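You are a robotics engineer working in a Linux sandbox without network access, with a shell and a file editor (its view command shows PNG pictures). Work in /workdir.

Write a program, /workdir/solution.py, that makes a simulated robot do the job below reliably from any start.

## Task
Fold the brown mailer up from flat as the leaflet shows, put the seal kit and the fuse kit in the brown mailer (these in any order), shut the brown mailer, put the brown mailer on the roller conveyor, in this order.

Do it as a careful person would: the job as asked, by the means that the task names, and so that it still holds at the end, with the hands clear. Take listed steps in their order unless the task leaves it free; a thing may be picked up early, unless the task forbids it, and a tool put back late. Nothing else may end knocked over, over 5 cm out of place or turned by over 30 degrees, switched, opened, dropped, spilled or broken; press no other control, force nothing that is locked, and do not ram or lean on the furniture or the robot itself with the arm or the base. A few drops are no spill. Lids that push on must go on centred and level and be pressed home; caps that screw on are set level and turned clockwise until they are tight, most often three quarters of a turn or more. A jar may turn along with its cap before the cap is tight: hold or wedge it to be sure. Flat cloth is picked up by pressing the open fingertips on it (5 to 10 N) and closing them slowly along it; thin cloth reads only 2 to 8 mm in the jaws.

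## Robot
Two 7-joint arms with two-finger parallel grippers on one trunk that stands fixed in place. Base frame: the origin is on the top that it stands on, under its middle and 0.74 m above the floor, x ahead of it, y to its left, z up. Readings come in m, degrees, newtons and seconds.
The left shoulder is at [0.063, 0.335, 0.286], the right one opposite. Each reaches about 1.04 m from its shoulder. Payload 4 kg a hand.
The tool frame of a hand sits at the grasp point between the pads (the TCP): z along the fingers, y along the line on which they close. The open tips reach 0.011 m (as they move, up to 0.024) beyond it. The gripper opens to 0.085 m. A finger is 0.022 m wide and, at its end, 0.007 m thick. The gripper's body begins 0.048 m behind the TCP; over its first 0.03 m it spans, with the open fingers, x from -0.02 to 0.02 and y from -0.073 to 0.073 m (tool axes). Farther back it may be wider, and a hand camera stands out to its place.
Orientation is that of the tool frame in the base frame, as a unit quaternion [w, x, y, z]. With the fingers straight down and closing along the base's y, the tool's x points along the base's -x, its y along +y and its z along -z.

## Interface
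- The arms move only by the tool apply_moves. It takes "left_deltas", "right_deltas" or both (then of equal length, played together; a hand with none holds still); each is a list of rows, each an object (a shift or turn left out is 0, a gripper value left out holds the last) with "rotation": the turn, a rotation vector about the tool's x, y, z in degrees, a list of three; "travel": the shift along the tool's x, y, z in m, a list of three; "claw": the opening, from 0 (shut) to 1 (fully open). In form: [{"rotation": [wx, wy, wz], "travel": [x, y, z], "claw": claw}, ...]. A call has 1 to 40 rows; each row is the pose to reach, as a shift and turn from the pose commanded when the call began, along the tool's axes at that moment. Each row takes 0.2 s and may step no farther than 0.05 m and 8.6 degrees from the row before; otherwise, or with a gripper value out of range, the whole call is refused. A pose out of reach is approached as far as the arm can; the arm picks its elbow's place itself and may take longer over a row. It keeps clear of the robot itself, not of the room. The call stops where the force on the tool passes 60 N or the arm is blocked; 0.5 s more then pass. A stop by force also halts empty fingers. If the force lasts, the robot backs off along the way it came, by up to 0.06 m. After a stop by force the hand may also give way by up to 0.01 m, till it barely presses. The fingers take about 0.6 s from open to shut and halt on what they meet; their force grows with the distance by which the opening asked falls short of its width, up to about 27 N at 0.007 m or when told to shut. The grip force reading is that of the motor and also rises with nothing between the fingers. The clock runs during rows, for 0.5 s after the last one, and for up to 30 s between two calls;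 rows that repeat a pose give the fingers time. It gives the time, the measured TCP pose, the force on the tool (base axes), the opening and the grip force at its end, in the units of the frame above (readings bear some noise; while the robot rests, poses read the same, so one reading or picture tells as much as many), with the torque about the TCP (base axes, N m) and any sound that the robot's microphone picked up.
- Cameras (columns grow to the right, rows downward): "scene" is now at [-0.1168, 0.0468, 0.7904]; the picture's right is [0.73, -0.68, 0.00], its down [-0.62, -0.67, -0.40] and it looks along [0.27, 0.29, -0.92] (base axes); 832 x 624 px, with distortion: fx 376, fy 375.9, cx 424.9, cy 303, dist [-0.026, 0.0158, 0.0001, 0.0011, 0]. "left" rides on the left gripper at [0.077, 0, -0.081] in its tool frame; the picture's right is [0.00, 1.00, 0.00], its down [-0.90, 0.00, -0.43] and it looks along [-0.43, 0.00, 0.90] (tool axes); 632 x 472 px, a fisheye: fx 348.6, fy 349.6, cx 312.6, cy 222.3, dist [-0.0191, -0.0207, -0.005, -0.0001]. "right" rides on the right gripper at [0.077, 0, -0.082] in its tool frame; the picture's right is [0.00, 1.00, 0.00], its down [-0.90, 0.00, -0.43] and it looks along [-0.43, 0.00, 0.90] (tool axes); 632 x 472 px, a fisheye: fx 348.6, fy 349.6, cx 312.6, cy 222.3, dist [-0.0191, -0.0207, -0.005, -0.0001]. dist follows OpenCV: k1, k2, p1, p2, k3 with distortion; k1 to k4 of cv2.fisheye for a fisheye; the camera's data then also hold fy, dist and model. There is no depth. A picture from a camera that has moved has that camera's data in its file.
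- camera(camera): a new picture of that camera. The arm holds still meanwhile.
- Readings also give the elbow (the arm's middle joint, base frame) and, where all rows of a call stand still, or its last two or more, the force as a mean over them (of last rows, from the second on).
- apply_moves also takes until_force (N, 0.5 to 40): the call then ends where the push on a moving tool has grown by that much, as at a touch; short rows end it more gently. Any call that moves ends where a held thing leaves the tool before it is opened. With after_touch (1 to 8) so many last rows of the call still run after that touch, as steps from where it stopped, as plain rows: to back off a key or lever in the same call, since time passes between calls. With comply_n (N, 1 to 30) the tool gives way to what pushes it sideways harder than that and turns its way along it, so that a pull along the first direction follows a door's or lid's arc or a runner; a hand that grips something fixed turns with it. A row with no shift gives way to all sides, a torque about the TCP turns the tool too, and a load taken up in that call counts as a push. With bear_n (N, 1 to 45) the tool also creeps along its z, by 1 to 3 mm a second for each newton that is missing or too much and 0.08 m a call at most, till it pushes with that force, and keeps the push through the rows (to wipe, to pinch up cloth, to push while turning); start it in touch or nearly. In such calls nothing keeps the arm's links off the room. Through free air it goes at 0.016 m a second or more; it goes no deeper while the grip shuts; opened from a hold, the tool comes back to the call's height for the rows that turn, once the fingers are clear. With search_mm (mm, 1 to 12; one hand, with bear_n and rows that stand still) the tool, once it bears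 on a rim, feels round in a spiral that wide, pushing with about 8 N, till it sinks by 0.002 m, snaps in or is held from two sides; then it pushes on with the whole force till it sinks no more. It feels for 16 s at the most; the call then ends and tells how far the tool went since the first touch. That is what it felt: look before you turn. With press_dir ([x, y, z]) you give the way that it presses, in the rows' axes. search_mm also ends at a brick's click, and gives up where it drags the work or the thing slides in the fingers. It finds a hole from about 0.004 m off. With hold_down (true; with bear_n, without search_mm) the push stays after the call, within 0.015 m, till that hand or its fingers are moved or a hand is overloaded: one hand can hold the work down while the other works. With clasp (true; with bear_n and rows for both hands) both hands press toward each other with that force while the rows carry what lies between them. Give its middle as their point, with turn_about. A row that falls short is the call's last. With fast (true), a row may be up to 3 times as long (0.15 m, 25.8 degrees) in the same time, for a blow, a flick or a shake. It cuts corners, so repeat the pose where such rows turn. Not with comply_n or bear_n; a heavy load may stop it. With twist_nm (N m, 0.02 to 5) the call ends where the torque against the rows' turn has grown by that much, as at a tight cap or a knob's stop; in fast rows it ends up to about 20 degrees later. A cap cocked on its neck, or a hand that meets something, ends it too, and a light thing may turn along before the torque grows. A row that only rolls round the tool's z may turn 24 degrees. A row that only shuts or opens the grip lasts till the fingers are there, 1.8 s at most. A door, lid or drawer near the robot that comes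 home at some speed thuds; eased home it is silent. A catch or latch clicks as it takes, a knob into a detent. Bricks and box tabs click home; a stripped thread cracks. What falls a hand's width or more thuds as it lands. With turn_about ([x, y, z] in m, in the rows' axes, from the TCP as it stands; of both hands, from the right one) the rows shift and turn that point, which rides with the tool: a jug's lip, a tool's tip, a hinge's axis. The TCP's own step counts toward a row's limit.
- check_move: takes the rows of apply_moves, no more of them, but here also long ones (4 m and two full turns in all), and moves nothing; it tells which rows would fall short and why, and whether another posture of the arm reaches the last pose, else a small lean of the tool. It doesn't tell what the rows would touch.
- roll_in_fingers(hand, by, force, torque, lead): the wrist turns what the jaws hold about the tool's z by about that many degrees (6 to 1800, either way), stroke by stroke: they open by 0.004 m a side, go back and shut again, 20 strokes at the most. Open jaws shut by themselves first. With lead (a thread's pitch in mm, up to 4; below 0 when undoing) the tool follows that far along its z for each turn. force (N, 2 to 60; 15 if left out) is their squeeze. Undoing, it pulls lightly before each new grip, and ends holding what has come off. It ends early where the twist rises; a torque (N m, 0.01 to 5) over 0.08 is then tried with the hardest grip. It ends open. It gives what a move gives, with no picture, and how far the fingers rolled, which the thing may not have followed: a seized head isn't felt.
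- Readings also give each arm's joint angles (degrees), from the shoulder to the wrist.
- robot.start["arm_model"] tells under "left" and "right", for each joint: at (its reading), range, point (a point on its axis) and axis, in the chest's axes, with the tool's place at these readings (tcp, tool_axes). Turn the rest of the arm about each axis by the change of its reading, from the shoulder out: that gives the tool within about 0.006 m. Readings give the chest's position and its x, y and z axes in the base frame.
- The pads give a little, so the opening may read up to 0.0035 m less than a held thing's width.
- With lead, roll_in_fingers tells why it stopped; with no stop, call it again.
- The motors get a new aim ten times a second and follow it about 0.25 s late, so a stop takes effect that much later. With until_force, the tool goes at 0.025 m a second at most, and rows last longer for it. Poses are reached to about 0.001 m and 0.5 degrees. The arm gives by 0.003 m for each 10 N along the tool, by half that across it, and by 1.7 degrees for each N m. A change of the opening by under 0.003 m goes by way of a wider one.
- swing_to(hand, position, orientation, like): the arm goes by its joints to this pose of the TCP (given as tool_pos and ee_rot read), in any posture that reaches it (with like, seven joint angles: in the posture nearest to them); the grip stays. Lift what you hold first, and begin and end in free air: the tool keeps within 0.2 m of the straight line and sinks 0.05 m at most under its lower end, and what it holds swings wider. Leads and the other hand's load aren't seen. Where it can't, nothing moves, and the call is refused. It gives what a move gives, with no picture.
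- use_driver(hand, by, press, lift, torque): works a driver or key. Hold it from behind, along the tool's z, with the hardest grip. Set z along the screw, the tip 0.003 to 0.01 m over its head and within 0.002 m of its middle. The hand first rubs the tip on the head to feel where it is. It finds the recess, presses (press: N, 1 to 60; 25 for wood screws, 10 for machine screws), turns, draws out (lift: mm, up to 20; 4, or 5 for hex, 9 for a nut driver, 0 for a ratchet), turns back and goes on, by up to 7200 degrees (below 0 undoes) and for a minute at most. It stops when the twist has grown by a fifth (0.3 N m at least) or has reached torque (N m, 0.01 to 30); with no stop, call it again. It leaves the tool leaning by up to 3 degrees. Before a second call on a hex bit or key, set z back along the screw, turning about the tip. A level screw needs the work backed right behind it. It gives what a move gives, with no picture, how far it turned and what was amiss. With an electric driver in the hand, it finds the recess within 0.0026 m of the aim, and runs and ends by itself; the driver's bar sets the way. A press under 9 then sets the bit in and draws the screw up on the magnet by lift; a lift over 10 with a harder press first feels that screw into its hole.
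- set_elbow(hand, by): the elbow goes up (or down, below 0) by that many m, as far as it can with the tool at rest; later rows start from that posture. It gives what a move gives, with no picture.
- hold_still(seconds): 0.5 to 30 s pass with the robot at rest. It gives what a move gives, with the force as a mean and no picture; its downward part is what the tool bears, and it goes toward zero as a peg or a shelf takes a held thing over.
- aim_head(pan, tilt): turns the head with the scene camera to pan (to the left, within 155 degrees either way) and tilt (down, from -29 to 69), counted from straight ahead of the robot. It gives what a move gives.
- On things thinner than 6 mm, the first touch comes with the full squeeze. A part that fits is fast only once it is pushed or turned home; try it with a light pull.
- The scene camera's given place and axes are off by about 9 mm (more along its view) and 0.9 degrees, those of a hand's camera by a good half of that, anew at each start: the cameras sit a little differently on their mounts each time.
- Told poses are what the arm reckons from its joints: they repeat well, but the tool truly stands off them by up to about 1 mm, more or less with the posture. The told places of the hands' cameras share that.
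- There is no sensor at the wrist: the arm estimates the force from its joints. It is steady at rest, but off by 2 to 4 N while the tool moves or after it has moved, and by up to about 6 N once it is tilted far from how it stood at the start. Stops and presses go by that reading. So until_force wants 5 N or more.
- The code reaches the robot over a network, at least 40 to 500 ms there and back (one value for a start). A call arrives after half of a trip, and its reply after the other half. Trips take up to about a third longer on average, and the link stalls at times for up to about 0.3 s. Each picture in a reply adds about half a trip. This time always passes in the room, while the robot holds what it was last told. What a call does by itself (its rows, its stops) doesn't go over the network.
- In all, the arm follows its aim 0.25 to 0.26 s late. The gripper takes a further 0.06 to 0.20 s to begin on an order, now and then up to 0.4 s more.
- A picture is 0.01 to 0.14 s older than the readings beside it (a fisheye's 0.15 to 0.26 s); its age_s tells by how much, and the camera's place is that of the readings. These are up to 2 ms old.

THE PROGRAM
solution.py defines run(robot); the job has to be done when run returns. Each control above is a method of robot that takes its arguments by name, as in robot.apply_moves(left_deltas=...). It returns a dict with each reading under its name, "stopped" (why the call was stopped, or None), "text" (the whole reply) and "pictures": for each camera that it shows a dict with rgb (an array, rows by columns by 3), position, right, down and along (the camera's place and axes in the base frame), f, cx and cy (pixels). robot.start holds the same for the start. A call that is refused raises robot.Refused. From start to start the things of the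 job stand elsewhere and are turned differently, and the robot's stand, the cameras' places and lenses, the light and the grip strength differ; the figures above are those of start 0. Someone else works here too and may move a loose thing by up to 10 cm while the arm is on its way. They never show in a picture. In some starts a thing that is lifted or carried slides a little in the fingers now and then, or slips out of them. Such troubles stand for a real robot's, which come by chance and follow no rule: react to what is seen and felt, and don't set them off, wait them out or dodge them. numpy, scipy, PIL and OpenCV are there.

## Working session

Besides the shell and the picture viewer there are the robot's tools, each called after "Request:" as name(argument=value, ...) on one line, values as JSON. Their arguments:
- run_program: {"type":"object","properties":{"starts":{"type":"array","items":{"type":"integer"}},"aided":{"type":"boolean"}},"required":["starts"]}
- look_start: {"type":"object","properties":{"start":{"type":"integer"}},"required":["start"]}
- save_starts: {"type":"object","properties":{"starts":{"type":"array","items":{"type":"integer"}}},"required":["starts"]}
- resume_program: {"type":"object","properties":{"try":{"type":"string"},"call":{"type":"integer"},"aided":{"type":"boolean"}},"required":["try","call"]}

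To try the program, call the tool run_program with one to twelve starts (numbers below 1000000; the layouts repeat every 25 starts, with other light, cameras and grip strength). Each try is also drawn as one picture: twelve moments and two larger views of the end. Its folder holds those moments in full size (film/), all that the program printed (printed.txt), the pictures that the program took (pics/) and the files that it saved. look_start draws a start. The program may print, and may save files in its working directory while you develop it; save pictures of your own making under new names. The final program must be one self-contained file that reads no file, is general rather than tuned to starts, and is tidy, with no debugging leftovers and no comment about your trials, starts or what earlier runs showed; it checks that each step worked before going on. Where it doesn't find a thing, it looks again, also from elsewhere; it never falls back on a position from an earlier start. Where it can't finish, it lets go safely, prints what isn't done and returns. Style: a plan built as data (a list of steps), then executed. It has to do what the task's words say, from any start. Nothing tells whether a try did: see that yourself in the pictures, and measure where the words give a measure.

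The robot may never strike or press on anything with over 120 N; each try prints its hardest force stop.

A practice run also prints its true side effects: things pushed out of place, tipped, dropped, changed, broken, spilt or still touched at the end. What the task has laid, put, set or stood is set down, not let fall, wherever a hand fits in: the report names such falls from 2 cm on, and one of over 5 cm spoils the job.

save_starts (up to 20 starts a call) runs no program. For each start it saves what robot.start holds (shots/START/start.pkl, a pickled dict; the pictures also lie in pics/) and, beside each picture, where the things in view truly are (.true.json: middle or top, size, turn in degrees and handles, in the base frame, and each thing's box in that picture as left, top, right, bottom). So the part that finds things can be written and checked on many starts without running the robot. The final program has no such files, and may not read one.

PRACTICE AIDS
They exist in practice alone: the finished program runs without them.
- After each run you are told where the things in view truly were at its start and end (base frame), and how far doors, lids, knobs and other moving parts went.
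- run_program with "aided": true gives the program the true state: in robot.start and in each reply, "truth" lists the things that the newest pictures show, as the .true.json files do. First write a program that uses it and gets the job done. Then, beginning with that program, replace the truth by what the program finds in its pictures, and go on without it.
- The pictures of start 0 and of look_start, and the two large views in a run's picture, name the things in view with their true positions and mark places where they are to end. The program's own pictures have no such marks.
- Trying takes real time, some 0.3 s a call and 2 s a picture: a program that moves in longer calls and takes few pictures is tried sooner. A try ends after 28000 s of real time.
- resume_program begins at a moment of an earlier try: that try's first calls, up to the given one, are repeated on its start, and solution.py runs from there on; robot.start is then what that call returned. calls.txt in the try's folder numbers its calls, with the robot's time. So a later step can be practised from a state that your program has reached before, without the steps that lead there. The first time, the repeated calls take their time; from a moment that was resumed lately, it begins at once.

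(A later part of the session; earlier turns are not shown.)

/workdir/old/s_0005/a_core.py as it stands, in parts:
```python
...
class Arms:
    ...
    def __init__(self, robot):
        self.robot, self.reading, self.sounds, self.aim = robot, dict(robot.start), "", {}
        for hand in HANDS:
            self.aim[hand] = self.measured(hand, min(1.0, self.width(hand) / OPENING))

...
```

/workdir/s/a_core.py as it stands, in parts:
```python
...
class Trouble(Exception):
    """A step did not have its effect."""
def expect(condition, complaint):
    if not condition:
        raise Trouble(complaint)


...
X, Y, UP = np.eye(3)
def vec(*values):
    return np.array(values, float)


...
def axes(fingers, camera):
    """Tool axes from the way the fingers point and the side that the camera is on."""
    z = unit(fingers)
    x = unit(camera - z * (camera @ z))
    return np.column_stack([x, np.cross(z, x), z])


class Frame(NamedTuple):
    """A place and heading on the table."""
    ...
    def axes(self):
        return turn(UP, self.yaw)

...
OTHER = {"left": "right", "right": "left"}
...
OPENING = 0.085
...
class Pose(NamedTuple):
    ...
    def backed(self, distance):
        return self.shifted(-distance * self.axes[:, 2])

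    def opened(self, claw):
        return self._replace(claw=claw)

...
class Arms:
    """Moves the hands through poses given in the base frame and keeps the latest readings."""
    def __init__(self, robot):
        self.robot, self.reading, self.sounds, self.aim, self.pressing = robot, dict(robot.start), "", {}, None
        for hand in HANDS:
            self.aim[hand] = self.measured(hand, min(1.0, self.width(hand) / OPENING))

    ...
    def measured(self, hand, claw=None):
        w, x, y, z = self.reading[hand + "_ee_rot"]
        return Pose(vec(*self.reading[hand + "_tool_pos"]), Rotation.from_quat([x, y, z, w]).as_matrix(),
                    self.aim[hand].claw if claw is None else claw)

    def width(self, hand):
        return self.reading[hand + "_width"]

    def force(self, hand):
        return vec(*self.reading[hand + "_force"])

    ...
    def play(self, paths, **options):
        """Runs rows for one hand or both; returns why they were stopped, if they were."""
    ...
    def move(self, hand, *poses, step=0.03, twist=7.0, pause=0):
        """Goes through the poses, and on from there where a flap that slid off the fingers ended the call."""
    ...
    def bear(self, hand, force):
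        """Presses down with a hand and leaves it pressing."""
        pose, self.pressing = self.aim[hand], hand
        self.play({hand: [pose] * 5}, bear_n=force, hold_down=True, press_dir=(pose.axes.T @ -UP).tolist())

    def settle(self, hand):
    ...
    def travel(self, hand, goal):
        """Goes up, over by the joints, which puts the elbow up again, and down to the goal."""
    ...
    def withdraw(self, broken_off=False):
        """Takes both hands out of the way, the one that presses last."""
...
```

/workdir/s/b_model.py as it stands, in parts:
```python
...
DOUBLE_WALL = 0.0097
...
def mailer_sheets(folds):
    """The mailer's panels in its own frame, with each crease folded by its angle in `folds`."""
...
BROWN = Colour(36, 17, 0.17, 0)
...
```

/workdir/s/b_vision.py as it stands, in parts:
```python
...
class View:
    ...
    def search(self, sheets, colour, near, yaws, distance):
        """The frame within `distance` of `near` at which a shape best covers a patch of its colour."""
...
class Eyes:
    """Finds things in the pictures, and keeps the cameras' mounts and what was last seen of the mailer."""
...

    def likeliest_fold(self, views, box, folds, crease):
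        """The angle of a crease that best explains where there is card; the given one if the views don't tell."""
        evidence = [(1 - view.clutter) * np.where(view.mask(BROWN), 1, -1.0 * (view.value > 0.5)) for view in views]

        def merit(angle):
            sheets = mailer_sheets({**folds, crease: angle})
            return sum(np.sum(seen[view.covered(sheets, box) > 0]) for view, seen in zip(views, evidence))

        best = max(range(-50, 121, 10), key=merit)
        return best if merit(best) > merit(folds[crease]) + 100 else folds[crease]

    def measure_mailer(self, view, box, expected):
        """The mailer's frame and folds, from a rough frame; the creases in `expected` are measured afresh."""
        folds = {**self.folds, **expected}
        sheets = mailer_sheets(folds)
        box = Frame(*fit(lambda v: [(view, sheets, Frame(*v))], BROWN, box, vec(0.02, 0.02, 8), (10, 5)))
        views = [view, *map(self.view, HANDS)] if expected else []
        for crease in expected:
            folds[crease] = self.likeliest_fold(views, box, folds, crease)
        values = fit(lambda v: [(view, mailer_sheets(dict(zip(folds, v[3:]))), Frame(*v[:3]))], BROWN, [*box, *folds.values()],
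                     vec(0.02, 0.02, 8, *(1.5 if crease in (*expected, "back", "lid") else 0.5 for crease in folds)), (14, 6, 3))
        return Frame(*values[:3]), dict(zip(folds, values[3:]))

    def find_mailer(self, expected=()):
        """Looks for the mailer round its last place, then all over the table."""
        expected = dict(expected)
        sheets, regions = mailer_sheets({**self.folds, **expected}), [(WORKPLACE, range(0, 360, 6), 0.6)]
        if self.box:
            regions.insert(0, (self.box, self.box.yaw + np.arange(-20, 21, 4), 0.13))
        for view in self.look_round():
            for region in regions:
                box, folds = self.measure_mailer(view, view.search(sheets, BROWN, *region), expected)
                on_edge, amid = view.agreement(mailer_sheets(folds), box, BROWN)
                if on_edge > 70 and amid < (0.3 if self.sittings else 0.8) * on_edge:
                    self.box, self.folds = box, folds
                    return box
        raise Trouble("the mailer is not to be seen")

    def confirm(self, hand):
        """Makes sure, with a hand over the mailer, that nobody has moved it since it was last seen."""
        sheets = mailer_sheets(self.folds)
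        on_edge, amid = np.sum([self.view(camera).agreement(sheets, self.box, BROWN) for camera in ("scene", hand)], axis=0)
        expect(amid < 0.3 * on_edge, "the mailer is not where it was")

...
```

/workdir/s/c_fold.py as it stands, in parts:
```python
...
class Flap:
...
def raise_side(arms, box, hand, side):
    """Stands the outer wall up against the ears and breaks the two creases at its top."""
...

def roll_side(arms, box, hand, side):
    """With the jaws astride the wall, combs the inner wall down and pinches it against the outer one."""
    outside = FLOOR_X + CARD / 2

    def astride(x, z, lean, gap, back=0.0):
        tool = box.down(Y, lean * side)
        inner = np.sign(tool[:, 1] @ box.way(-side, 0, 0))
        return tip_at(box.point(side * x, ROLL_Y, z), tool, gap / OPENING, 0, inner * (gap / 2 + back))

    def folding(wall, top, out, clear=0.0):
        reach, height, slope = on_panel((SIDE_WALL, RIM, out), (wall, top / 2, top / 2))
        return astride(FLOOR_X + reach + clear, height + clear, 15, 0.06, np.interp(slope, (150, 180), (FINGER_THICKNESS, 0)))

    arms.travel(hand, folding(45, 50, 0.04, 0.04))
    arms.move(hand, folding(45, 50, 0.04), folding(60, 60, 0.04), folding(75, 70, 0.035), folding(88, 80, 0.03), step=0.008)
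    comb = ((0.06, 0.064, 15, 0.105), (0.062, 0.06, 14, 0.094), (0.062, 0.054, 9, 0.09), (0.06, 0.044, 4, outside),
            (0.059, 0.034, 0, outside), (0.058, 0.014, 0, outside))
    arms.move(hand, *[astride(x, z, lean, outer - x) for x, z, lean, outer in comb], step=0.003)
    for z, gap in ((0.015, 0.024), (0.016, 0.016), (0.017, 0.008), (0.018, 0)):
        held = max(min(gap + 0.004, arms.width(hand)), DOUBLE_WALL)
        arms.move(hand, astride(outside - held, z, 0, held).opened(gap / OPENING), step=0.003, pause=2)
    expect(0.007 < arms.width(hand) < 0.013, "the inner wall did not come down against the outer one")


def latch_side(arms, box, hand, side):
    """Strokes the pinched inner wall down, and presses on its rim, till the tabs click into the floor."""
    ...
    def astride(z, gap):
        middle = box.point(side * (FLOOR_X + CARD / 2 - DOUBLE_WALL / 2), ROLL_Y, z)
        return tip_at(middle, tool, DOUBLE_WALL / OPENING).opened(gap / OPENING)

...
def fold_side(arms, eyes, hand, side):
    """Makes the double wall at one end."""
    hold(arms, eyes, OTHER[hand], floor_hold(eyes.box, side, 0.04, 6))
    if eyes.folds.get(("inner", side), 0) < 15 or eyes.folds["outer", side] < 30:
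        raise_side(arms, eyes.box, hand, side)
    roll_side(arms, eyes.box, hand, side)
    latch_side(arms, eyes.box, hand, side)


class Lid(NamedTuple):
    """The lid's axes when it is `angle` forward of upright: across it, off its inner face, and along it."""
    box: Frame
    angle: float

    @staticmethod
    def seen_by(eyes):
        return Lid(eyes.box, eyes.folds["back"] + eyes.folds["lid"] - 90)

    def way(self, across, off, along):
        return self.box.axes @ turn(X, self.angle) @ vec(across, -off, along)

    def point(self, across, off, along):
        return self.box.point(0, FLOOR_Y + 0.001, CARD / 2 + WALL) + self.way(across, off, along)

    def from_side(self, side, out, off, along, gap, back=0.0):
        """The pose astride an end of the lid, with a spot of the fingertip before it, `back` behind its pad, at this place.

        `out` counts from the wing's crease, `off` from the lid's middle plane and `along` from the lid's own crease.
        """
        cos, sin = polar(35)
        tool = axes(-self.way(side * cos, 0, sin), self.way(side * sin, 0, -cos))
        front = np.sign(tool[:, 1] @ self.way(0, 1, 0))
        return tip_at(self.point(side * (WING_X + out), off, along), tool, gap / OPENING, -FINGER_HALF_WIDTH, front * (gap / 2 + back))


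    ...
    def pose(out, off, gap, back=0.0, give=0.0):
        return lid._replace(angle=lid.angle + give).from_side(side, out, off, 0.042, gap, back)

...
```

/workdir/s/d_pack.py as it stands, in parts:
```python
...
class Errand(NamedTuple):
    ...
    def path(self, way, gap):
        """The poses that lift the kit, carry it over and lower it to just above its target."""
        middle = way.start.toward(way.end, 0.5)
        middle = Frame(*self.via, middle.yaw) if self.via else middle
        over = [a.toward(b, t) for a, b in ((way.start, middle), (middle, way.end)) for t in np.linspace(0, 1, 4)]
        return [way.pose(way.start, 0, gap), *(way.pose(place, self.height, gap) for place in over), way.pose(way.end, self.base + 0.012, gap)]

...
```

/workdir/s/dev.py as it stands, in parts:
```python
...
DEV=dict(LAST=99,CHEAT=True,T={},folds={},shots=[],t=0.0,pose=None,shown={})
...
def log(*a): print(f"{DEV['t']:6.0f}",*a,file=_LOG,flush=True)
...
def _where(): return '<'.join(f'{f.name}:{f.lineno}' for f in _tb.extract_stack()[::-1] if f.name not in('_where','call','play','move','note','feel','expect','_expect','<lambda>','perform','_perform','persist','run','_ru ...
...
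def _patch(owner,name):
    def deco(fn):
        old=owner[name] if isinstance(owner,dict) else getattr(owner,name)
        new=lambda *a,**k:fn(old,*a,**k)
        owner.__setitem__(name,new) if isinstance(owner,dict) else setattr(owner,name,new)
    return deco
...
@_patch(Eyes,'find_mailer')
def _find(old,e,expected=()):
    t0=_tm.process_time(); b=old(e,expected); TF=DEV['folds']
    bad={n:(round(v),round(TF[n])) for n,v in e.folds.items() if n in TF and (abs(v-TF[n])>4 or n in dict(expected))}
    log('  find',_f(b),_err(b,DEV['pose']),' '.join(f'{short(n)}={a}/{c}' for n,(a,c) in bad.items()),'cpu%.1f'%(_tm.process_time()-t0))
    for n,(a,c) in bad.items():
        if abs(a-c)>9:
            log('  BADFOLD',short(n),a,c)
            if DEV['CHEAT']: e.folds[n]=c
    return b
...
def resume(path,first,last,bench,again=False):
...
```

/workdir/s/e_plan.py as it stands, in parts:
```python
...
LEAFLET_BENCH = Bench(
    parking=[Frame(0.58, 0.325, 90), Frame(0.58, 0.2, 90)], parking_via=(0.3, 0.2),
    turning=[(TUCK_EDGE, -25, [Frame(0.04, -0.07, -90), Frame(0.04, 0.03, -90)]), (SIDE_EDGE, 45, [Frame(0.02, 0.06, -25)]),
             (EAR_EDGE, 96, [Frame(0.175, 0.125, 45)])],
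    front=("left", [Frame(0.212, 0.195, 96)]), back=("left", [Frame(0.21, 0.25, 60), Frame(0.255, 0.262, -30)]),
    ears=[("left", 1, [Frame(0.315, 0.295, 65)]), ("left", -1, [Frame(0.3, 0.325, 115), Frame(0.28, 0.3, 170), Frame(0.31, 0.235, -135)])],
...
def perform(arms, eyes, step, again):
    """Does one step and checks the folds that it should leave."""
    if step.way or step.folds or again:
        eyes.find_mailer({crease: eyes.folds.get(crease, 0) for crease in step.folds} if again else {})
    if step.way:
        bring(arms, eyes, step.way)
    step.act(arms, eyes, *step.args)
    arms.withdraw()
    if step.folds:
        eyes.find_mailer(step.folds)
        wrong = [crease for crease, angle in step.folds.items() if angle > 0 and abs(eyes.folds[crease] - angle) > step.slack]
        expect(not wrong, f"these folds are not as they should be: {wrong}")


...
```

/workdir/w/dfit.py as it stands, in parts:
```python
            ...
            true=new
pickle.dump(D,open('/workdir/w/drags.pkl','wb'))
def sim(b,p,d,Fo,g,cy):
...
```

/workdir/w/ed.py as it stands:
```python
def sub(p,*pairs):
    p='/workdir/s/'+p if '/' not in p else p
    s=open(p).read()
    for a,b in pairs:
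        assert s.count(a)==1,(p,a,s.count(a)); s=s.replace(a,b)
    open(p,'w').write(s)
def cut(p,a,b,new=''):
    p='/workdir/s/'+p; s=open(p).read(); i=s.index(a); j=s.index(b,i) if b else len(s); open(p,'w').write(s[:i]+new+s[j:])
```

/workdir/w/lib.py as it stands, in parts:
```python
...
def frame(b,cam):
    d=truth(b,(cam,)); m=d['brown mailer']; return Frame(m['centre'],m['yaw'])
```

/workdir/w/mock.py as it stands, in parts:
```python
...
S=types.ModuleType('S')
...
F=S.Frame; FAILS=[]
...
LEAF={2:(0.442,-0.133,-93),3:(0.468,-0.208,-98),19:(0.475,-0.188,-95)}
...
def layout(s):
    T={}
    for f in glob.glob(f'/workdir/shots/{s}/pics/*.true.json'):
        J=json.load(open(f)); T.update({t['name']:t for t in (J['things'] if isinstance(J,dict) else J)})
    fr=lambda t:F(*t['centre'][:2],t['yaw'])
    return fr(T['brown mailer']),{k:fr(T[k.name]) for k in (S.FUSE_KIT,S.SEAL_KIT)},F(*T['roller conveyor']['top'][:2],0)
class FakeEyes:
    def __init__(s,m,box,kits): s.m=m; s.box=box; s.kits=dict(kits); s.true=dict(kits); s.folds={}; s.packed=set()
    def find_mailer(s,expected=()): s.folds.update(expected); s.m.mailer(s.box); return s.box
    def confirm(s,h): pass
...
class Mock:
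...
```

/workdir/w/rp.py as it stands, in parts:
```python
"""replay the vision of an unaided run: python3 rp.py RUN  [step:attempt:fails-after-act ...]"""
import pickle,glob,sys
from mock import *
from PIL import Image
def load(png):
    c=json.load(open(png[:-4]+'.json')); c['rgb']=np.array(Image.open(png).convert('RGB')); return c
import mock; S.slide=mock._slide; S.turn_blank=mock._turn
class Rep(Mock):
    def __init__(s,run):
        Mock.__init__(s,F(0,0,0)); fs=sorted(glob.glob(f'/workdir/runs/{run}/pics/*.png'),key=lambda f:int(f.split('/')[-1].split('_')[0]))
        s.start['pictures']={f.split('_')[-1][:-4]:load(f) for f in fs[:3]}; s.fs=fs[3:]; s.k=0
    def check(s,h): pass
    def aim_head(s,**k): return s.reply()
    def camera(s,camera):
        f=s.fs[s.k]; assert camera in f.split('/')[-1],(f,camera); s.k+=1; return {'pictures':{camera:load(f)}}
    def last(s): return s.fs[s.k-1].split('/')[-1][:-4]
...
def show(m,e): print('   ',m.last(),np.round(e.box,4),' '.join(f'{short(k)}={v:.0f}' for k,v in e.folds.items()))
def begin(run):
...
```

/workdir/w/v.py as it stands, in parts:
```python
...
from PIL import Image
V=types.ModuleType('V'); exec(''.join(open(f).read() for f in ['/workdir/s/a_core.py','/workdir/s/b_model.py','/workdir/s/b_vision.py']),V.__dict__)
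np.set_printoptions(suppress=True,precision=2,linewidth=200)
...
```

```bash
cd /workdir; for r in 043_start52 042_start27 042_start28 042_start69 043_start55; do echo "=== $r"; awk '/roll in the wall/{w++} /bend the tuck/{w=0} w' runs/$r/log.txt | grep -E "==|at\(|confirm|felt|find|roll_side:9[56]" | sed -E 's/apply_ //; s/(fe|be)[+-]=[0-9\/-]+ ?//g' | cut -c1-120; done
```

```text
=== 043_start52
  1076 == #480 roll in the wall of one end ('left', -1) 
  1076   find (0.309 0.236 -134.8) e(-1.6 -0.8 0.2)  cpu0.3
  1088   confirm (274, 0) (130, 3) e(-1.6 -0.8 0.2)
  1100   confirm (257, 0) (81, 0) e(-1.6 -0.8 0.2)
  1118   edge felt -3.5 mm
  1129    #505 raise_side:942<fold_side:1002 |  o-=78 r-=91 at(0.311 0.239 -135.1) F11 F36
  1147    #510 roll_side:962<fold_side:1003 |  o-=87 r-=72 i-=5 F3 F35
  1152    #511 roll_side:965<fold_side:1003 |  back=85 o-=90 r-=93 i-=58 F6 F35
  1153    #512 roll_side:968<fold_side:1003 |  i-=66 F10 F35
  1155    #513 roll_side:968<fold_side:1003 |  r-=83 i-=83 F7 F35
  1157    #514 roll_side:968<fold_side:1003 |  r-=71 i-=109 F9 F35
  1188   find (0.310 0.239 -135.1) e(-2.0 -0.6 -0.1) o-=89/90 r-=88/93 i-=91/86 cpu0.7
  1188 == #533 roll in the wall of one end ('right', 1) 
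  1188   find (0.310 0.239 -135.1) e(-2.0 -0.8 -0.1) r-=88/93 i-=91/86 cpu0.4
  1198   confirm (185, 0) (103, 2) e(-2.0 -0.8 0.4)
  1203    #541 slide:1200<bring:1218 |  at(0.310 0.242 -135.1) F2 F2
  1209    #542 slide:1202<bring:1218 |  front=90 at(0.281 0.163 -94.8) F1 F2
  1219   find (0.281 0.163 -95.0) e(-0.3 -1.0 0.0) r-=88/93 i-=91/87 cpu0.3
  1230   confirm (269, 1) (120, 0) e(-0.3 -1.0 0.1)
  1242   confirm (257, 2) (75, 0) e(-0.3 -1.0 0.1)
  1266   edge felt 0.3 mm
  1282    #574 travel:310<roll_side:961<fold_side:1003 |  o+=47 F34 F1
  1294    #577 roll_side:962<fold_side:1003 |  o+=82 r+=76 i+=5 F36 F2
  1299    #578 roll_side:965<fold_side:1003 |  o+=89 r+=97 i+=58 F36 F3
  1300    #579 roll_side:968<fold_side:1003 |  i+=64 F36 F2
  1302    #580 roll_side:968<fold_side:1003 |  r+=79 i+=89 F35 F3
  1304    #581 roll_side:968<fold_side:1003 |  r+=69 i+=109 F35 F1
  1338   find (0.282 0.163 -95.3) e(-0.0 -0.7 -0.3) r-=88/93 i-=91/87 o+=90/90 r+=88/90 i+=91/89 cpu0.6
=== 042_start27
  1165 == #467 roll in the wall of one end ('left', -1) 
  1165   find (0.312 0.238 -134.9) e(0.7 -1.2 0.1) cpu0.3
  1179   confirm (281, 0) (126, 3) e(0.7 -1.2 0.1)
  1192   confirm (259, 0) (78, 0) e(0.7 -1.2 0.1)
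  1213   edge felt -1.9 mm
  1230    #494 travel:310<roll_side:960<fold_side:1002 |  at(0.312 0.241 -135.1)
  1243    #497 roll_side:961<fold_side:1002 |  o-=86 r-=73 i-=5
  1248    #498 roll_side:964<fold_side:1002 |  back=85 o-=90 r-=96 i-=55
  1250    #499 roll_side:967<fold_side:1002 |  i-=62
  1252    #500 roll_side:967<fold_side:1002 |  r-=88 i-=75
  1253    #501 roll_side:967<fold_side:1002 |  r-=76 i-=94
  1254    #502 roll_side:967<fold_side:1002 |  r-=69 i-=111
  1288   find (0.312 0.241 -134.9) e(0.0 -0.2 0.1) o-=89/90 r-=88/84 i-=91/95 cpu0.6
  1288 == #520 roll in the wall of one end ('right', 1) 
  1288   find (0.312 0.241 -134.9) e(0.0 -0.4 0.1) i-=91/95 cpu0.3
  1300   confirm (188, 0) (100, 4) e(0.0 -0.4 0.1)
  1312    #529 slide:1201<bring:1217 |  at(0.282 0.161 -95.0)
  1322   find (0.283 0.160 -95.0) e(1.2 -0.6 -0.0) i-=91/95 cpu0.3
  1335   confirm (269, 0) (114, 0) e(1.2 -0.6 0.0)
  1348   confirm (258, 0) (60, 0) e(1.2 -0.6 -0.0)
  1375   edge felt 0.4 mm
  1392    #561 travel:310<roll_side:960<fold_side:1002 |  o+=47 
  1404    #564 roll_side:961<fold_side:1002 |  o+=83 r+=75 i+=5
  1409    #565 roll_side:964<fold_side:1002 |  o+=89 r+=98 i+=56
  1411    #566 roll_side:967<fold_side:1002 |  i+=63
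  1413    #567 roll_side:967<fold_side:1002 |  r+=79 i+=90
  1415    #568 roll_side:967<fold_side:1002 |  r+=72 i+=108
  1453   find (0.285 0.161 -95.4) e(1.5 -0.3 -0.4) i-=91/95 o+=91/90 r+=88/93 i+=91/86 cpu0.6
=== 042_start28
  1156 == #465 roll in the wall of one end ('left', -1) 
  1156   find (0.311 0.239 -134.9) e(-0.3 0.8 0.1)  cpu0.4
  1170   confirm (280, 0) (121, 0) e(-0.3 0.8 0.0)
  1183   confirm (261, 0) (60, 0) e(-0.3 -0.2 0.1)
  1205   edge felt -1.9 mm
  1217    #490 raise_side:941<fold_side:1001 |  o-=78 r-=91 at(0.312 0.241 -134.9)
  1235    #495 roll_side:961<fold_side:1002 |  o-=87 r-=72 i-=5
  1240    #496 roll_side:964<fold_side:1002 |  back=85 o-=90 r-=95 i-=55
  1241   stop stopped in row 3 (left hand): the held thing left the tool; the commanded pose is now the measured one rol
  1241    #497 roll_side:967<fold_side:1002 |  i-=61
  1243    #498 roll_side:967<fold_side:1002 |  i-=64
  1245    #499 roll_side:967<fold_side:1002 |  r-=86 i-=78
  1247    #500 roll_side:967<fold_side:1002 |  r-=69 i-=107
  1248    #501 roll_side:967<fold_side:1002 |  i-=110
  1269    #511 travel:319<rest:326<withdraw:351 |  at(0.312 0.243 -135.0)
  1282   find (0.311 0.242 -134.9) e(-1.2 0.3 0.1) o-=89/90 r-=88/88 i-=91/92 cpu0.6
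  1282 == #519 roll in the wall of one end ('right', 1) 
  1282   find (0.311 0.242 -134.9) e(-1.1 0.2 0.1)  cpu0.3
  1293   confirm (186, 0) (111, 2) e(-1.1 0.2 0.1)
  1305    #528 slide:1201<bring:1217 |  at(0.283 0.160 -94.8)
  1317   find (0.283 0.160 -94.8) e(-0.0 0.1 0.2)  cpu0.3
  1330   confirm (274, 0) (117, 0) e(-0.0 0.1 -0.0)
  1342   confirm (263, 0) (71, 0) e(-0.0 0.1 -0.2)
  1370   edge felt -1.0 mm
  1387    #560 travel:310<roll_side:960<fold_side:1002 |  o+=47
  1399    #563 roll_side:961<fold_side:1002 |  o+=83 r+=74 i+=5
  1405    #564 roll_side:964<fold_side:1002 |  o+=90 r+=98 i+=54
  1406    #565 roll_side:967<fold_side:1002 |  i+=63
  1408    #566 roll_side:967<fold_side:1002 |  r+=83 i+=84
  1410    #567 roll_side:967<fold_side:1002 |  r+=72 i+=108
  1447   find (0.284 0.161 -94.8) e(0.1 0.3 0.2) o+=90/90 r+=88/88 i+=91/91 cpu0.7
=== 042_start69
   983 == #438 roll in the wall of one end ('left', -1) 
   983   find (0.311 0.237 -135.0) e(-0.8 0.3 -0.0)  cpu0.4
   995   confirm (277, 0) (125, 1) e(-0.8 0.3 -0.0)
  1006    #448 bear:270<hold:817<fold_side:999 |  at(0.312 0.238 -135.2)
  1006   confirm (260, 0) (66, 0) e(-0.8 -0.7 0.2)
  1025   edge felt -2.8 mm
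  1040    #464 raise_side:944<fold_side:1001 |  r-=47 i-=1 at(0.312 0.240 -135.2)
  1053    #468 roll_side:961<fold_side:1002 |  o-=86 r-=74 i-=5
  1059    #469 roll_side:964<fold_side:1002 |  o-=90 r-=96 i-=52
  1060    #470 roll_side:967<fold_side:1002 |  back=86 i-=61
  1062    #471 roll_side:967<fold_side:1002 |  r-=86 i-=78
  1064    #472 roll_side:967<fold_side:1002 |  r-=78 i-=91
  1065    #473 roll_side:967<fold_side:1002 |  r-=70 i-=110
  1095   find (0.312 0.241 -135.0) e(-0.9 -0.1 0.0) o-=89/90 r-=88/80 i-=91/99 cpu0.6
  1095 == #491 roll in the wall of one end ('right', 1) 
  1095   find (0.312 0.241 -135.0) e(-0.9 -0.2 0.0) r-=88/80 i-=91/99 cpu0.3
  1104   confirm (185, 0) (100, 0) e(-0.9 -0.2 0.5)
  1115    #500 slide:1201<bring:1217 |  front=89 at(0.283 0.161 -95.1)
  1125   find (0.284 0.160 -95.2) e(0.0 -0.9 -0.2) r-=88/80 i-=91/99 cpu0.3
  1137   confirm (277, 0) (117, 0) e(0.0 -0.9 0.1)
  1148   confirm (267, 0) (68, 2) e(0.0 -0.9 -0.1)
  1173   edge felt 0.4 mm
  1177    #529 raise_side:937<fold_side:1001 |  o+=60 r+=14 i+=7 at(0.285 0.161 -95.0)
  1189    #532 travel:310<roll_side:960<fold_side:1002 |  o+=47
  1201    #535 roll_side:961<fold_side:1002 |  o+=82 r+=76 i+=5
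  1206    #536 roll_side:964<fold_side:1002 |  o+=89 r+=98 i+=57
  1207    #537 roll_side:967<fold_side:1002 |  i+=63
  1208    #538 roll_side:967<fold_side:1002 |  r+=78 i+=91
  1210    #539 roll_side:967<fold_side:1002 |  r+=70 i+=109
  1245   find (0.285 0.161 -94.8) e(-0.1 0.3 0.2) r-=88/80 i-=91/99 o+=91/90 r+=88/91 i+=91/88 cpu0.7
=== 043_start55
   766 == #335 roll in the wall of one end ('left', -1) 
   766   find (0.191 0.001 -134.1) e(-0.9 0.6 -0.1) front=92/86 cpu0.3
   778   confirm (239, 0) (131, 1) e(-0.9 0.6 -0.2)
   790   confirm (256, 0) (76, 6) e(-0.9 0.6 -0.0)
   811   edge felt -1.1 mm
   839    #365 roll_side:962<fold_side:1003 |  o-=84 r-=74 i-=5 F3 F34
   845    #366 roll_side:965<fold_side:1003 |  o-=90 r-=98 i-=55 back=86 F6 F34
   846    #367 roll_side:968<fold_side:1003 |  i-=64 F7 F34
   848    #368 roll_side:968<fold_side:1003 |  r-=83 i-=82 F5 F34
   849    #369 roll_side:968<fold_side:1003 |  r-=70 i-=110 F6 F34
   883   find (0.191 0.002 -134.1) e(-0.8 1.0 -0.1) front=91/86 o-=90/90 r-=88/93 i-=91/86 cpu0.7
   883 == #388 roll in the wall of one end ('right', 1) 
   883   find (0.191 0.002 -134.1) e(-0.8 0.9 -0.1) front=91/86 r-=88/93 i-=91/86 cpu0.4
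   893   confirm (221, 0) (120, 1) e(-0.8 0.9 0.0)
   898    #396 slide:1200<bring:1218 |  front=89 at(0.191 0.003 -133.7) F3 F3
   907    #397 slide:1202<bring:1218 |  at(0.188 0.001 -45.5) F2 F3
   921   find (0.187 0.002 -45.8) e(-0.9 0.8 0.2) r-=88/93 i-=91/86 cpu0.4
   932   confirm (222, 0) (121, 0) e(-0.9 0.8 -0.2)
   944   confirm (218, 0) (78, 0) e(-0.9 0.8 -0.3)
   965   edge felt -2.1 mm
   981    #429 travel:310<roll_side:961<fold_side:1003 |  o+=47 F36 F2
   993    #432 roll_side:962<fold_side:1003 |  o+=84 r+=76 i+=5 F36 F1
   998    #433 roll_side:965<fold_side:1003 |  o+=90 r+=99 i+=54 F36 F5
  1000    #434 roll_side:968<fold_side:1003 |  r+=96 i+=64 F36 F7
  1001    #435 roll_side:968<fold_side:1003 |  r+=82 i+=84 F35 F4
  1002    #436 roll_side:968<fold_side:1003 |  r+=71 i+=109 F37 F6
  1036   find (0.187 0.002 -45.5) e(-1.0 0.6 -0.5) r-=88/93 i-=91/86 o+=90/90 r+=88/94 i+=91/86 cpu0.7
```

```bash
cd /workdir; cat > s/opt.py <<'E'
DEV.update(LAST=99,CHEAT=False)
resume('/workdir/w/e102.pkl',10,11,LEAFLET_BENCH)
@_patch(Arms,'note')
def _note(old,arms,reply):
    r=old(arms,reply); h=arms.pressing; b=Frame(0.307,0.236,-135); T=DEV['T']['brown mailer']
    if h and DEV.get('n',0)!=int(DEV['t']/4):
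        DEV['n']=int(DEV['t']/4)
        log('        holder',(1000*(arms.measured(h).tip-b.point(0,0,0))@b.axes).round(1),'F',(arms.force(h)@b.axes).round(0),'box',(1000*(vec(*T['centre'])-b.point(0,0,0))@b.axes).round(1)[:2],'w%.1f'%(1000*arms.width(OTHER[h])),(arms.force(OTHER[h])@b.axes).round(0))
    return r
_p=persist
def persist(arms,what,action):
    try: return action(False)
    except Trouble as t: log('TROUBLE',t); arms.withdraw(broken_off=True); raise
E
python3 - <<'E'
import sys; sys.path.insert(0,'/workdir/w')
from ed import *
sub('c_fold.py',('''    for z, gap in ((0.015, 0.024), (0.016, 0.016), (0.017, 0.008), (0.018, 0)):
        held = max(min(gap + 0.004, arms.width(hand)), DOUBLE_WALL)
        arms.move(hand, astride(outside - held, z, 0, held).opened(gap / OPENING), step=0.003, pause=2)
    expect(0.007 < arms.width(hand) < 0.013, "the inner wall did not come down against the outer one")
''','''    for stage, gap in enumerate((0.024, 0.016, 0.008, 0, 0, 0, 0)):
        held = max(min(gap + 0.004, arms.width(hand)), DOUBLE_WALL)
        arms.move(hand, astride(outside - held, 0.015 + 0.001 * stage, 0, held).opened(gap / OPENING), step=0.003, pause=2)
        if not gap and arms.width(hand) < 0.013:
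            break
    expect(0.007 < arms.width(hand) < 0.013, "the inner wall did not come down against the outer one")
'''))
E
sh w/mk
```

```text
(no output)
```

Request:
resume_program(try="044_start102", call=427, aided=true)

```text
start 102: the program ran to its end; ended at 1169 s after 55 calls; force stops 0; side effects: none; picture: runs/047_start102/film.png
truly, at the start (base frame, m): brown mailer middle [0.007, -0.169, 0.002], turned -101.0 degrees; seal kit middle [0.086, 0.112, 0.009], turned -26.0 degrees; brown mailer inside top [0.011, -0.169, 0.003], turned -101.0 degrees; fuse kit middle [0.235, 0.134, 0.009], turned -106.0 degrees; roller conveyor top [0.165, -0.575, 0.05], turned -90.0 degrees; leaflet middle [0.442, -0.133, 0.133], turned -93.0 degrees; fourteenth dispatch roller middle [0.366, -0.575, 0.038], turned to 0.0 degrees (shut 0.0, open 360.0); thirteenth dispatch roller middle [0.335, -0.575, 0.038], turned to 0.0 degrees (shut 0.0, open 360.0); twelfth dispatch roller middle [0.304, -0.575, 0.038], turned to 0.0 degrees (shut 0.0, open 360.0); eleventh dispatch roller middle [0.273, -0.575, 0.038], turned to 0.0 degrees (shut 0.0, open 360.0); tenth dispatch roller middle [0.242, -0.575, 0.038], turned to 0.0 degrees (shut 0.0, open 360.0); ninth dispatch roller middle [0.211, -0.575, 0.038], turned to 0.0 degrees (shut 0.0, open 360.0); brown mailer left lid wing middle [0.189, -0.104, 0.002], turned to 0.0 degrees (shut 90.0, open 0.0); eighth dispatch roller middle [0.18, -0.575, 0.038], turned to 0.0 degrees (shut 0.0, open 360.0); brown mailer tuck flap middle [0.246, -0.216, 0.002], turned to -0.0 degrees (shut 90.0, open 0.0); seventh dispatch roller middle [0.149, -0.575, 0.038], turned to 0.0 degrees (shut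 0.0, open 360.0)
truly, at the end (base frame, m): brown mailer middle [0.31, 0.241, 0.002], turned -135.0 degrees; seal kit middle [0.58, 0.202, 0.009], turned -90.0 degrees; brown mailer inside top [0.313, 0.238, 0.003], turned -135.0 degrees; fuse kit middle [0.581, 0.327, 0.009], turned -90.0 degrees; roller conveyor top [0.165, -0.575, 0.05], turned -90.0 degrees; fourteenth dispatch roller middle [0.366, -0.575, 0.038], turned to 0.0 degrees (shut 0.0, open 360.0); thirteenth dispatch roller middle [0.335, -0.575, 0.038], turned to 0.0 degrees (shut 0.0, open 360.0); twelfth dispatch roller middle [0.304, -0.575, 0.038], turned to 0.0 degrees (shut 0.0, open 360.0); brown mailer left wall top middle [0.371, 0.301, 0.061], turned to 82.2 degrees (shut 90.0, open 0.0); eleventh dispatch roller middle [0.273, -0.575, 0.038], turned to 0.0 degrees (shut 0.0, open 360.0); tenth dispatch roller middle [0.242, -0.575, 0.038], turned to 0.0 degrees (shut 0.0, open 360.0); brown mailer left front ear middle [0.348, 0.323, 0.031], turned to 89.4 degrees (shut 90.0, open 0.0); brown mailer left lid wing middle [0.448, 0.242, 0.097], turned to 0.1 degrees (shut 90.0, open 0.0); brown mailer left outer wall middle [0.373, 0.303, 0.031], turned to 89.5 degrees (shut 90.0, open 0.0); brown mailer left inner wall middle [0.368, 0.298, 0.032], turned to 97.0 degrees (shut 90.0, open 0.0); ninth dispatch roller middle [0.211, -0.575, 0.038], turned to 0.0 degrees (shut 0.0, open 360.0)
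truly, parts that move: fourteenth dispatch roller turns from 0 (shut) to 360 (open) degrees: 0 at the start, 0 to 0 on the way, 0 at the end; thirteenth dispatch roller turns from 0 (shut) to 360 (open) degrees: 0 at the start, 0 to 0 on the way, 0 at the end; twelfth dispatch roller turns from 0 (shut) to 360 (open) degrees: 0 at the start, 0 to 0 on the way, 0 at the end; eleventh dispatch roller turns from 0 (shut) to 360 (open) degrees: 0 at the start, 0 to 0 on the way, 0 at the end; tenth dispatch roller turns from 0 (shut) to 360 (open) degrees: 0 at the start, 0 to 0 on the way, 0 at the end; ninth dispatch roller turns from 0 (shut) to 360 (open) degrees: 0 at the start, 0 to 0 on the way, 0 at the end; brown mailer left lid wing turns from 90 (shut) to 0 (open) degrees: 0 at the start, 0 to 0.1 on the way, 0.1 at the end; eighth dispatch roller turns from 0 (shut) to 360 (open) degrees: 0 at the start, 0 to 0 on the way, 0 at the end
The mailer is folded, packed, shut and on the conveyor.
```

```bash
cd /workdir; cut -c1-150 runs/047_start102/log.txt | sed -E 's/apply_ //'
```

```text
     0 == #0 roll in the wall of one end ('left', -1) 
     0    #1 camera view:643<look_round:660<find_mailer:693< |  fe-=87 be-=88 at(0.309 0.236 -135.0)
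     0   find (0.307 0.236 -135.0) e(-2.2 -0.1 -0.0)  cpu0.5
  1056    #3 swing_ travel:314<hold:813<fold_side:1002 |  front=87 back=84 lid=-41 fe+=88 be+=88 F2 F1
  1059   confirm (277, 0) (122, 2) e(-2.2 -0.1 0.1)
  1072         holder [38.8  9.9  2.2] F [13.  7. 35.] box [-2.1  0.7] w0.0 [-2. -0.  1.]
  1072   confirm (255, 0) (66, 0) e(-2.2 -1.1 0.1)
  1074         holder [38.6  9.7  2.2] F [13.  6. 35.] box [-2.1  0.7] w47.1 [-2. -0.  1.]
  1077         holder [38.4  9.7  2.2] F [13.  5. 34.] box [-2.1  0.7] w46.8 [-3. -3. -0.]
  1081    #17 settle:275<sound_table:283<get_under:843 |  at(0.310 0.238 -135.0) F4 F36
  1081         holder [37.9  9.7  2.1] F [12.  5. 34.] box [-3.5  0.7] w46.8 [-3. -1.  2.]
  1084         holder [37.7  9.6  2.1] F [11.  5. 34.] box [-3.5  0.7] w47.1 [-1.  0.  2.]
  1088         holder [37.4  9.3  2.2] F [11.  5. 33.] box [-3.5  0.7] w47.1 [-10.  -2.   0.]
  1092    #23 get_under:850<_under:1644<raise_side:937 |  r-=5 i-=5 F9 F36
  1092   edge felt -4.1 mm
  1097    #24 raise_side:938<fold_side:1004 |  r-=17 i-=8 o-=59 F3 F35
  1097         holder [37.1  9.1  2.2] F [11.  6. 33.] box [-3.5  0.7] w47.1 [-3. -1.  1.]
  1103    #25 raise_side:942<fold_side:1004 |  r-=92 o-=76 F8 F37
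  1103         holder [36.8  9.1  2.3] F [11.  6. 34.] box [-4.2  0. ] w47.1 [ 1. -1.  8.]
  1107    #26 raise_side:945<fold_side:1004 |  r-=47 i-=1 F1 F36
  1107         holder [36.5  8.9  2.3] F [11.  5. 34.] box [-4.2  0. ] w47.1 [-1.  0.  0.]
  1109         holder [36.4  8.8  2.3] F [11.  5. 34.] box [-4.2  0. ] w46.8 [-3. -1.  1.]
  1114         holder [36.1  8.6  2.3] F [11.  5. 33.] box [-4.2  0. ] w46.8 [-1. -0.  1.]
  1116         holder [36.   8.6  2.3] F [11.  5. 33.] box [-4.2  0. ] w60.0 [-4.  0.  0.]
  1121    #30 roll_side:962<fold_side:1005 |  r-=72 i-=4 o-=87 at(0.310 0.240 -135.1) F5 F37
  1121         holder [35.7  8.4  2.2] F [12.  5. 35.] box [-4.9 -0.7] w60.0 [-4. -2.  2.]
  1126    #31 roll_side:965<fold_side:1005 |  fe-=90 r-=96 i-=53 o-=90 F13 F37
  1126         holder [35.7  8.4  2.2] F [12.  5. 35.] box [-4.9 -0.7] w33.6 [-9.  0.  9.]
  1127    #32 roll_side:968<fold_side:1005 |  i-=60 F13 F37
  1129    #33 roll_side:968<fold_side:1005 |  r-=90 i-=71 F12 F37
  1129         holder [35.6  8.1  2.3] F [12.  5. 35.] box [-4.9 -0.7] w23.1 [-10.  -1.   5.]
  1130    #34 roll_side:968<fold_side:1005 |  r-=86 i-=78 F7 F37
  1132    #35 roll_side:968<fold_side:1005 |  r-=83 i-=83 F6 F37
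  1134    #36 roll_side:968<fold_side:1005 |  r-=70 i-=105 F11 F37
  1134         holder [35.4  8.   2.3] F [11.  4. 34.] box [-4.9 -0.7] w13.5 [-10.  -2.  -1.]
  1136    #37 roll_side:968<fold_side:1005 |  i-=110 F15 F37
  1138    #38 latch_side:986<fold_side:1006 |  F28 F36
  1138         holder [35.5  7.9  2.3] F [10.  4. 35.] box [-4.9 -0.7] w9.6 [-12.  -6.  24.]
  1141   heard click, click latch_side:987<fold_side:1006
  1141    #39 latch_side:987<fold_side:1006 |  r-=81 i-=99 F16 F36
  1141         holder [35.4  7.9  2.3] F [11.  4. 34.] box [-4.9 -0.7] w9.6 [-12.  -2.  10.]
  1145         holder [35.3  7.7  2.3] F [11.  5. 34.] box [-4.9 -0.7] w0.0 [-5.  1.  1.]
  1148         holder [35.1  8.   2.2] F [10.  4. 34.] box [-4.9 -0.7] w0.0 [ 0. -3. 14.]
  1154         holder [34.8  7.9  2.2] F [11.  5. 34.] box [-5.7 -1.4] w0.0 [-3.  2. -0.]
  1168   find (0.308 0.240 -134.9) e(-2.2 -0.7 0.1) o-=89/90 r-=88/82 i-=91/97 cpu0.8
  1168 END
```

```bash
cd /workdir; python3 - <<'E'
import sys; sys.path.insert(0,'/workdir/w')
from ed import *
sub('a_core.py',
('''        self.robot, self.reading, self.sounds, self.aim, self.pressing = robot, dict(robot.start), "", {}, None
''','''        self.robot, self.reading, self.sounds, self.aim = robot, dict(robot.start), "", {}
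        self.pressing, self.landing = None, None
'''),
('''        pose, self.pressing = self.aim[hand], hand
        self.play({hand: [pose] * 5}, bear_n=force, hold_down=True, press_dir=(pose.axes.T @ -UP).tolist())
''','''        pose, self.pressing, self.landing = self.aim[hand], hand, self.measured(hand).tip
        self.play({hand: [pose] * 5}, bear_n=force, hold_down=True, press_dir=(pose.axes.T @ -UP).tolist())

    def crept(self, frame):
        """The frame of the work, which has crept along with the pressing hand since that landed on it."""
        return Frame(*(frame.point(0, 0, 0) + self.measured(self.pressing).tip - self.landing)[:2], frame.yaw)
'''))
sub('b_vision.py',
('''    def likeliest_fold(self, views, box, folds, crease):
        """The angle of a crease that best explains where there is card; the given one if the views don't tell."""
''','''    @staticmethod
    def likeliest(views, box, folds, guesses):
        """The folds, changed by the guess that best explains where there is card; unchanged if the views don't tell."""
'''),
('''        def merit(angle):
            sheets = mailer_sheets({**folds, crease: angle})
''','''        def merit(guess):
            sheets = mailer_sheets({**folds, **guess})
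'''),
('''        best = max(range(-50, 121, 10), key=merit)
        return best if merit(best) > merit(folds[crease]) + 100 else folds[crease]
''','''        best = max(guesses, key=merit)
        return {**folds, **best} if merit(best) > merit({}) + 100 else folds
'''),
('''    def measure_mailer(self, view, box, expected):
        """The mailer's frame and folds, from a rough frame; the creases in `expected` are measured afresh."""
''','''    def measure_mailer(self, view, box, expected, guesses):
        """The mailer's frame and folds from a rough frame. The creases in `expected` are measured afresh, from the best guess on."""
'''),
('''        for crease in expected:
            folds[crease] = self.likeliest_fold(views, box, folds, crease)
''','''        for choice in (guesses, *([{crease: angle} for angle in range(-50, 121, 10)] for crease in expected)):
            folds = self.likeliest(views, box, folds, choice)
'''),
('''    def find_mailer(self, expected=()):''','''    def find_mailer(self, expected=(), guesses=({},)):'''),
('''view.search(sheets, BROWN, *region), expected)''','''view.search(sheets, BROWN, *region), expected, guesses)'''),
('''    def confirm(self, hand):''','''    def take_stock(self, wanted):
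        """Finds the mailer when each of the wanted folds may be as it was, half made or made."""
        before = {crease: self.folds.get(crease, 0) for crease in wanted}
        stages = ((before[crease], 0.6 * angle, angle) for crease, angle in wanted.items())
        self.find_mailer(before, [dict(zip(wanted, angles)) for angles in itertools.product(*stages)])

    def confirm(self, hand):'''))
sub('e_plan.py',
('''    if step.way or step.folds or again:
        eyes.find_mailer({crease: eyes.folds.get(crease, 0) for crease in step.folds} if again else {})
''','''    if again:
        eyes.take_stock(step.folds)
    elif step.way or step.folds:
        eyes.find_mailer()
'''))
sub('c_fold.py',
('''def roll_side(arms, box, hand, side):
    """With the jaws astride the wall, combs the inner wall down and pinches it against the outer one."""
''','''def roll_side(arms, box, hand, side, half_rolled):
    """With the jaws astride the wall, stands it up, combs the inner wall down and pinches it against the outer one."""
'''),
('''    arms.travel(hand, folding(45, 50, 0.04, 0.04))
    arms.move(hand, folding(45, 50, 0.04), folding(60, 60, 0.04), folding(75, 70, 0.035), folding(88, 80, 0.03), step=0.008)
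''','''    if half_rolled:
        arms.travel(hand, astride(0.08, 0.082, 35, 0.075).backed(0.05))
        arms.move(hand, astride(0.08, 0.082, 35, 0.075), astride(0.078, 0.078, 35, 0.058), astride(0.066, 0.072, 25, 0.05), step=0.005)
    else:
        arms.travel(hand, folding(45, 50, 0.04, 0.04))
        arms.move(hand, folding(45, 50, 0.04), folding(60, 60, 0.04), folding(75, 70, 0.035), folding(88, 80, 0.03), step=0.008)
'''),
('''    if eyes.folds.get(("inner", side), 0) < 15 or eyes.folds["outer", side] < 30:
        raise_side(arms, eyes.box, hand, side)
    roll_side(arms, eyes.box, hand, side)
    latch_side(arms, eyes.box, hand, side)
''','''    half_rolled = min(eyes.folds.get((panel, side), 0) for panel in ("outer", "rim", "inner")) > 20
    if not half_rolled:
        raise_side(arms, arms.crept(eyes.box), hand, side)
    roll_side(arms, arms.crept(eyes.box), hand, side, half_rolled)
    latch_side(arms, arms.crept(eyes.box), hand, side)
'''))
sub('dev.py',("def _find(old,e,expected=()):","def _find(old,e,expected=(),*a):"),("b=old(e,expected);","b=old(e,expected,*a);"))
E
cd w; sed -i 's/    def find_mailer(s,expected=()): /    def take_stock(s,w): pass\n    def find_mailer(s,expected=()): /' mock.py
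cat > t3.py <<'E'
from rp import *
import time
m=Rep('044_start102'); arms=S.Arms(m); e=S.Eyes(m,arms); E=pickle.load(open('e102.pkl','rb'))
e.box=F(*E['box']); e.folds=E['folds']; e.mounts=E['mounts']; e.clutter=E['clutter']; e.sittings=[0]; m.k=E['k']
e.find_mailer(); show(m,e)
for a in range(3):
    m.k+=4; t=time.time(); keep=dict(E['folds']); e.folds=keep
    e.take_stock({("outer", -1): 90, ("rim", -1): 88, ("inner", -1): 91}); show(m,e); print(time.time()-t)
for n,bench in ((2,S.LEAFLET_BENCH),(0,S.OPEN_BENCH)):
  for hand,side,way in bench.sides:
    box,kits,conv=layout(n); k=Mock(way[-1],{},conv,LEAF.get(n)); k.eyes.folds={'front':90,'back':90,'lid':-41,('outer',side):52,('rim',side):56,('inner',side):50}
    S.fold_side(k.arms,k.eyes,hand,side); k.arms.withdraw(); k.show(f'{n} {hand}')
E
python3 t3.py; grep -n "" ../runs/044_start121/calls.txt | sed -n '125,190p' | awk '{printf "%s:%s ", $2,substr($4,1,4)}'
```

```text
    470_scene [   0.3077    0.2368 -134.8351] front=89 fe+=86 fe-=86 back=84 lid=-42 be+=86 be-=86
    517_right [   0.308     0.2396 -134.6182] front=89 fe+=86 fe-=86 back=85 lid=-41 be+=86 be-=86 o-=59 r-=1 i-=91
0.947608470916748
    560_right [   0.3111    0.2438 -135.1812] front=89 fe+=86 fe-=86 back=88 lid=-42 be+=86 be-=86 o-=50 r-=88 i-=1
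0.9650616645812988
    603_right [   0.3109    0.2462 -135.1289] front=89 fe+=86 fe-=86 back=86 lid=-41 be+=86 be-=86 o-=59 r-=1 i-=91
0.9777252674102783
  2 left                 t=  51 arms=9
  2 right                t=  51 arms=9 l.J4=7 r.J4=3
         r.J4 ['roll_side:173', 'travel:324'] [0.256 0.022 0.101]
  0 left                 t=  51 arms=9 r.J4=6
  0 right                t=  51 arms=9 l.J4=6
256.6:came 264.6:appl 266.7:appl 268.4:appl 268.5:came 268.9:came 270.1:appl 273.9:swin 275.7:appl 277.0:appl 278.1:appl 279.2:appl 281.2:appl 282.3:appl 285.9:appl 287.2:appl 290.1:appl 291.8:appl 295.7:swin 296.8:appl 297.9:appl 299.4:appl 301.6:appl 306.9:swin 308.8:appl 309.0:came 309.4:came 309.7:came 311.0:appl 316.5:swin 318.4:appl 319.5:appl 319.7:came 320.0:came 328.0:appl 330.1:appl 331.8:appl 332.0:came 332.3:came 333.5:appl 337.3:swin 339.2:appl 340.4:appl 341.5:appl 342.6:appl 344.6:appl 345.6:appl 348.9:appl 350.2:appl 353.5:appl 357.8:appl 361.4:appl 377.1:hold 380.0:appl 381.5:appl 385.1:swin 386.2:appl 387.3:appl 389.0:appl 391.3:appl 397.4:swin 398.6:appl 398.8:came 399.3:came 399.6:came 400.2:came 
```

```bash
cd /workdir; python3 - <<'E'
import sys; sys.path.insert(0,'/workdir/w')
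from ed import *
sub('c_fold.py',('''    half_rolled = min(eyes.folds.get((panel, side), 0) for panel in ("outer", "rim", "inner")) > 20
''','''    outer, rim, inner = (eyes.folds.get((panel, side), 0) for panel in ("outer", "rim", "inner"))
    half_rolled = outer > 30 and rim + inner > 70
'''))
E
for d in runs/042_* runs/043_*; do echo -n "${d:5}: "; awk '/raise the front/{w=1} /measure the mailer/{w=0} w' $d/log.txt | grep -E "confirm|felt|get_under|raise_front_wall:86[89]|sound|feel" | tail -n +2 | sed -E 's/apply_ //; s/^ *[0-9]+ +//; s/#[0-9]+ //; s/confirm \([0-9, ]+\) \([0-9, ]+\) //; s/<[a-z_:0-9<]+//; s/edge felt//; s/raise_front_wall:86./L/; s/fe[+-]=[-0-9]+//g; s/get_under:[0-9]+/G/' | tr '\n' ';' | tr -s ' ' | cut -c1-200; echo; done
```

```text
042_start25: e(-1.3 -1.1 -0.4);G | front=9; 1.0 mm;L | front=71;

042_start26: e(-0.3 -1.2 -0.5);G | front=8; 0.9 mm;L | front=71;

042_start27: e(-5.3 -0.0 0.8);G | front=9; -3.5 mm;L | front=70;

042_start28: e(0.5 -1.9 -0.2);G | front=8; 1.8 mm;L | front=71;

042_start29: e(0.2 2.5 0.3);G | front=8; 2.4 mm;L | front=71;

042_start37: e(-0.4 1.3 0.2);G | front=9; 2.1 mm;L | front=71;

042_start40: e(-0.1 1.2 -0.0);G | front=7; 1.5 mm;L | front=71;

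042_start48: e(-1.8 0.1 -0.4);G | front=8; -0.6 mm;L | front=70;

042_start57: e(-1.8 0.3 -0.4);G | front=8; 1.2 mm;L | front=70 at(0.217 0.147 54.3);

042_start69: e(-0.6 -1.4 0.0);G | front=8; 0.5 mm;L | front=71;

043_start52: e(-1.0 -2.8 0.0); 0.4 mm;L | front=8 F1 F29;e(-0.3 -2.3 -0.0);e(-0.3 -2.3 0.1);sound_table:282 | at(0.213 0.206 89.8) F2 F32;G | front=18 F8 F31; 1.1 mm;L | front=71 F6 F31;

043_start55: e(-0.3 0.4 -0.3);G | front=9 F10 F31; 1.1 mm;L | front=71 F5 F31;

043_start56: e(1.1 0.6 0.4);G | front=9 F9 F30; 2.3 mm;L | front=71 F5 F30;

043_start58: e(-0.2 0.4 0.5);G | front=9 F7 F31; 1.9 mm;L | front=71 F5 F29;

043_start59: e(-0.5 -0.0 -0.3);G | front=8 F7 F30; 1.1 mm;L | front=70 F3 F30;

043_start60: e(-0.5 -0.3 -0.1);G | front=9 F13 F32; 1.0 mm;L | front=71 F5 F30;

043_start61: e(0.5 -0.6 0.2);G | front=9 F8 F31; 1.6 mm;L | front=71 F6 F30;

043_start63: e(0.2 1.0 0.6);G | front=9 F9 F31; 1.7 mm;L | front=71 F4 F31;

043_start64: e(0.8 1.1 0.3);G | front=8 F7 F30; 1.3 mm;L | front=69 F7 F29;

043_start66: e(-0.2 0.6 0.2);G | front=9 F7 F31; 1.1 mm;L | front=70 F5 F31;

043_start67: e(-0.7 -0.1 -0.5);G | front=9 F6 F31; 2.0 mm;L | front=71 F3 F31;

043_start68: e(-0.0 -0.6 -0.3);G | front=9 F10 F30; 1.5 mm;L | front=71 F4 F31;
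```

```bash
cd /workdir; cat > s/opt.py <<'E'
DEV.update(LAST=99,CHEAT=False,k=0)
resume('/workdir/w/e102.pkl',10,12,LEAFLET_BENCH)
@_patch(Arms,'move')
def _mv(old,arms,hand,*poses,**k):
    old(arms,hand,*poses,**k)
    if 'roll_side' in _where()[:22]:
        log('     w %.1f'%(1000*arms.width(hand)))
        if DEV['k'] in (0,3) and 0.02<arms.width(hand)<0.029: DEV['k']+=1; raise Trouble('test')
@_patch(G,'latch_side')
def _latch(old,*a):
    DEV['k']+=1
    if DEV['k']==2: raise Trouble('test')
    old(*a)
E
sh w/mk
```

```text
(no output)
```

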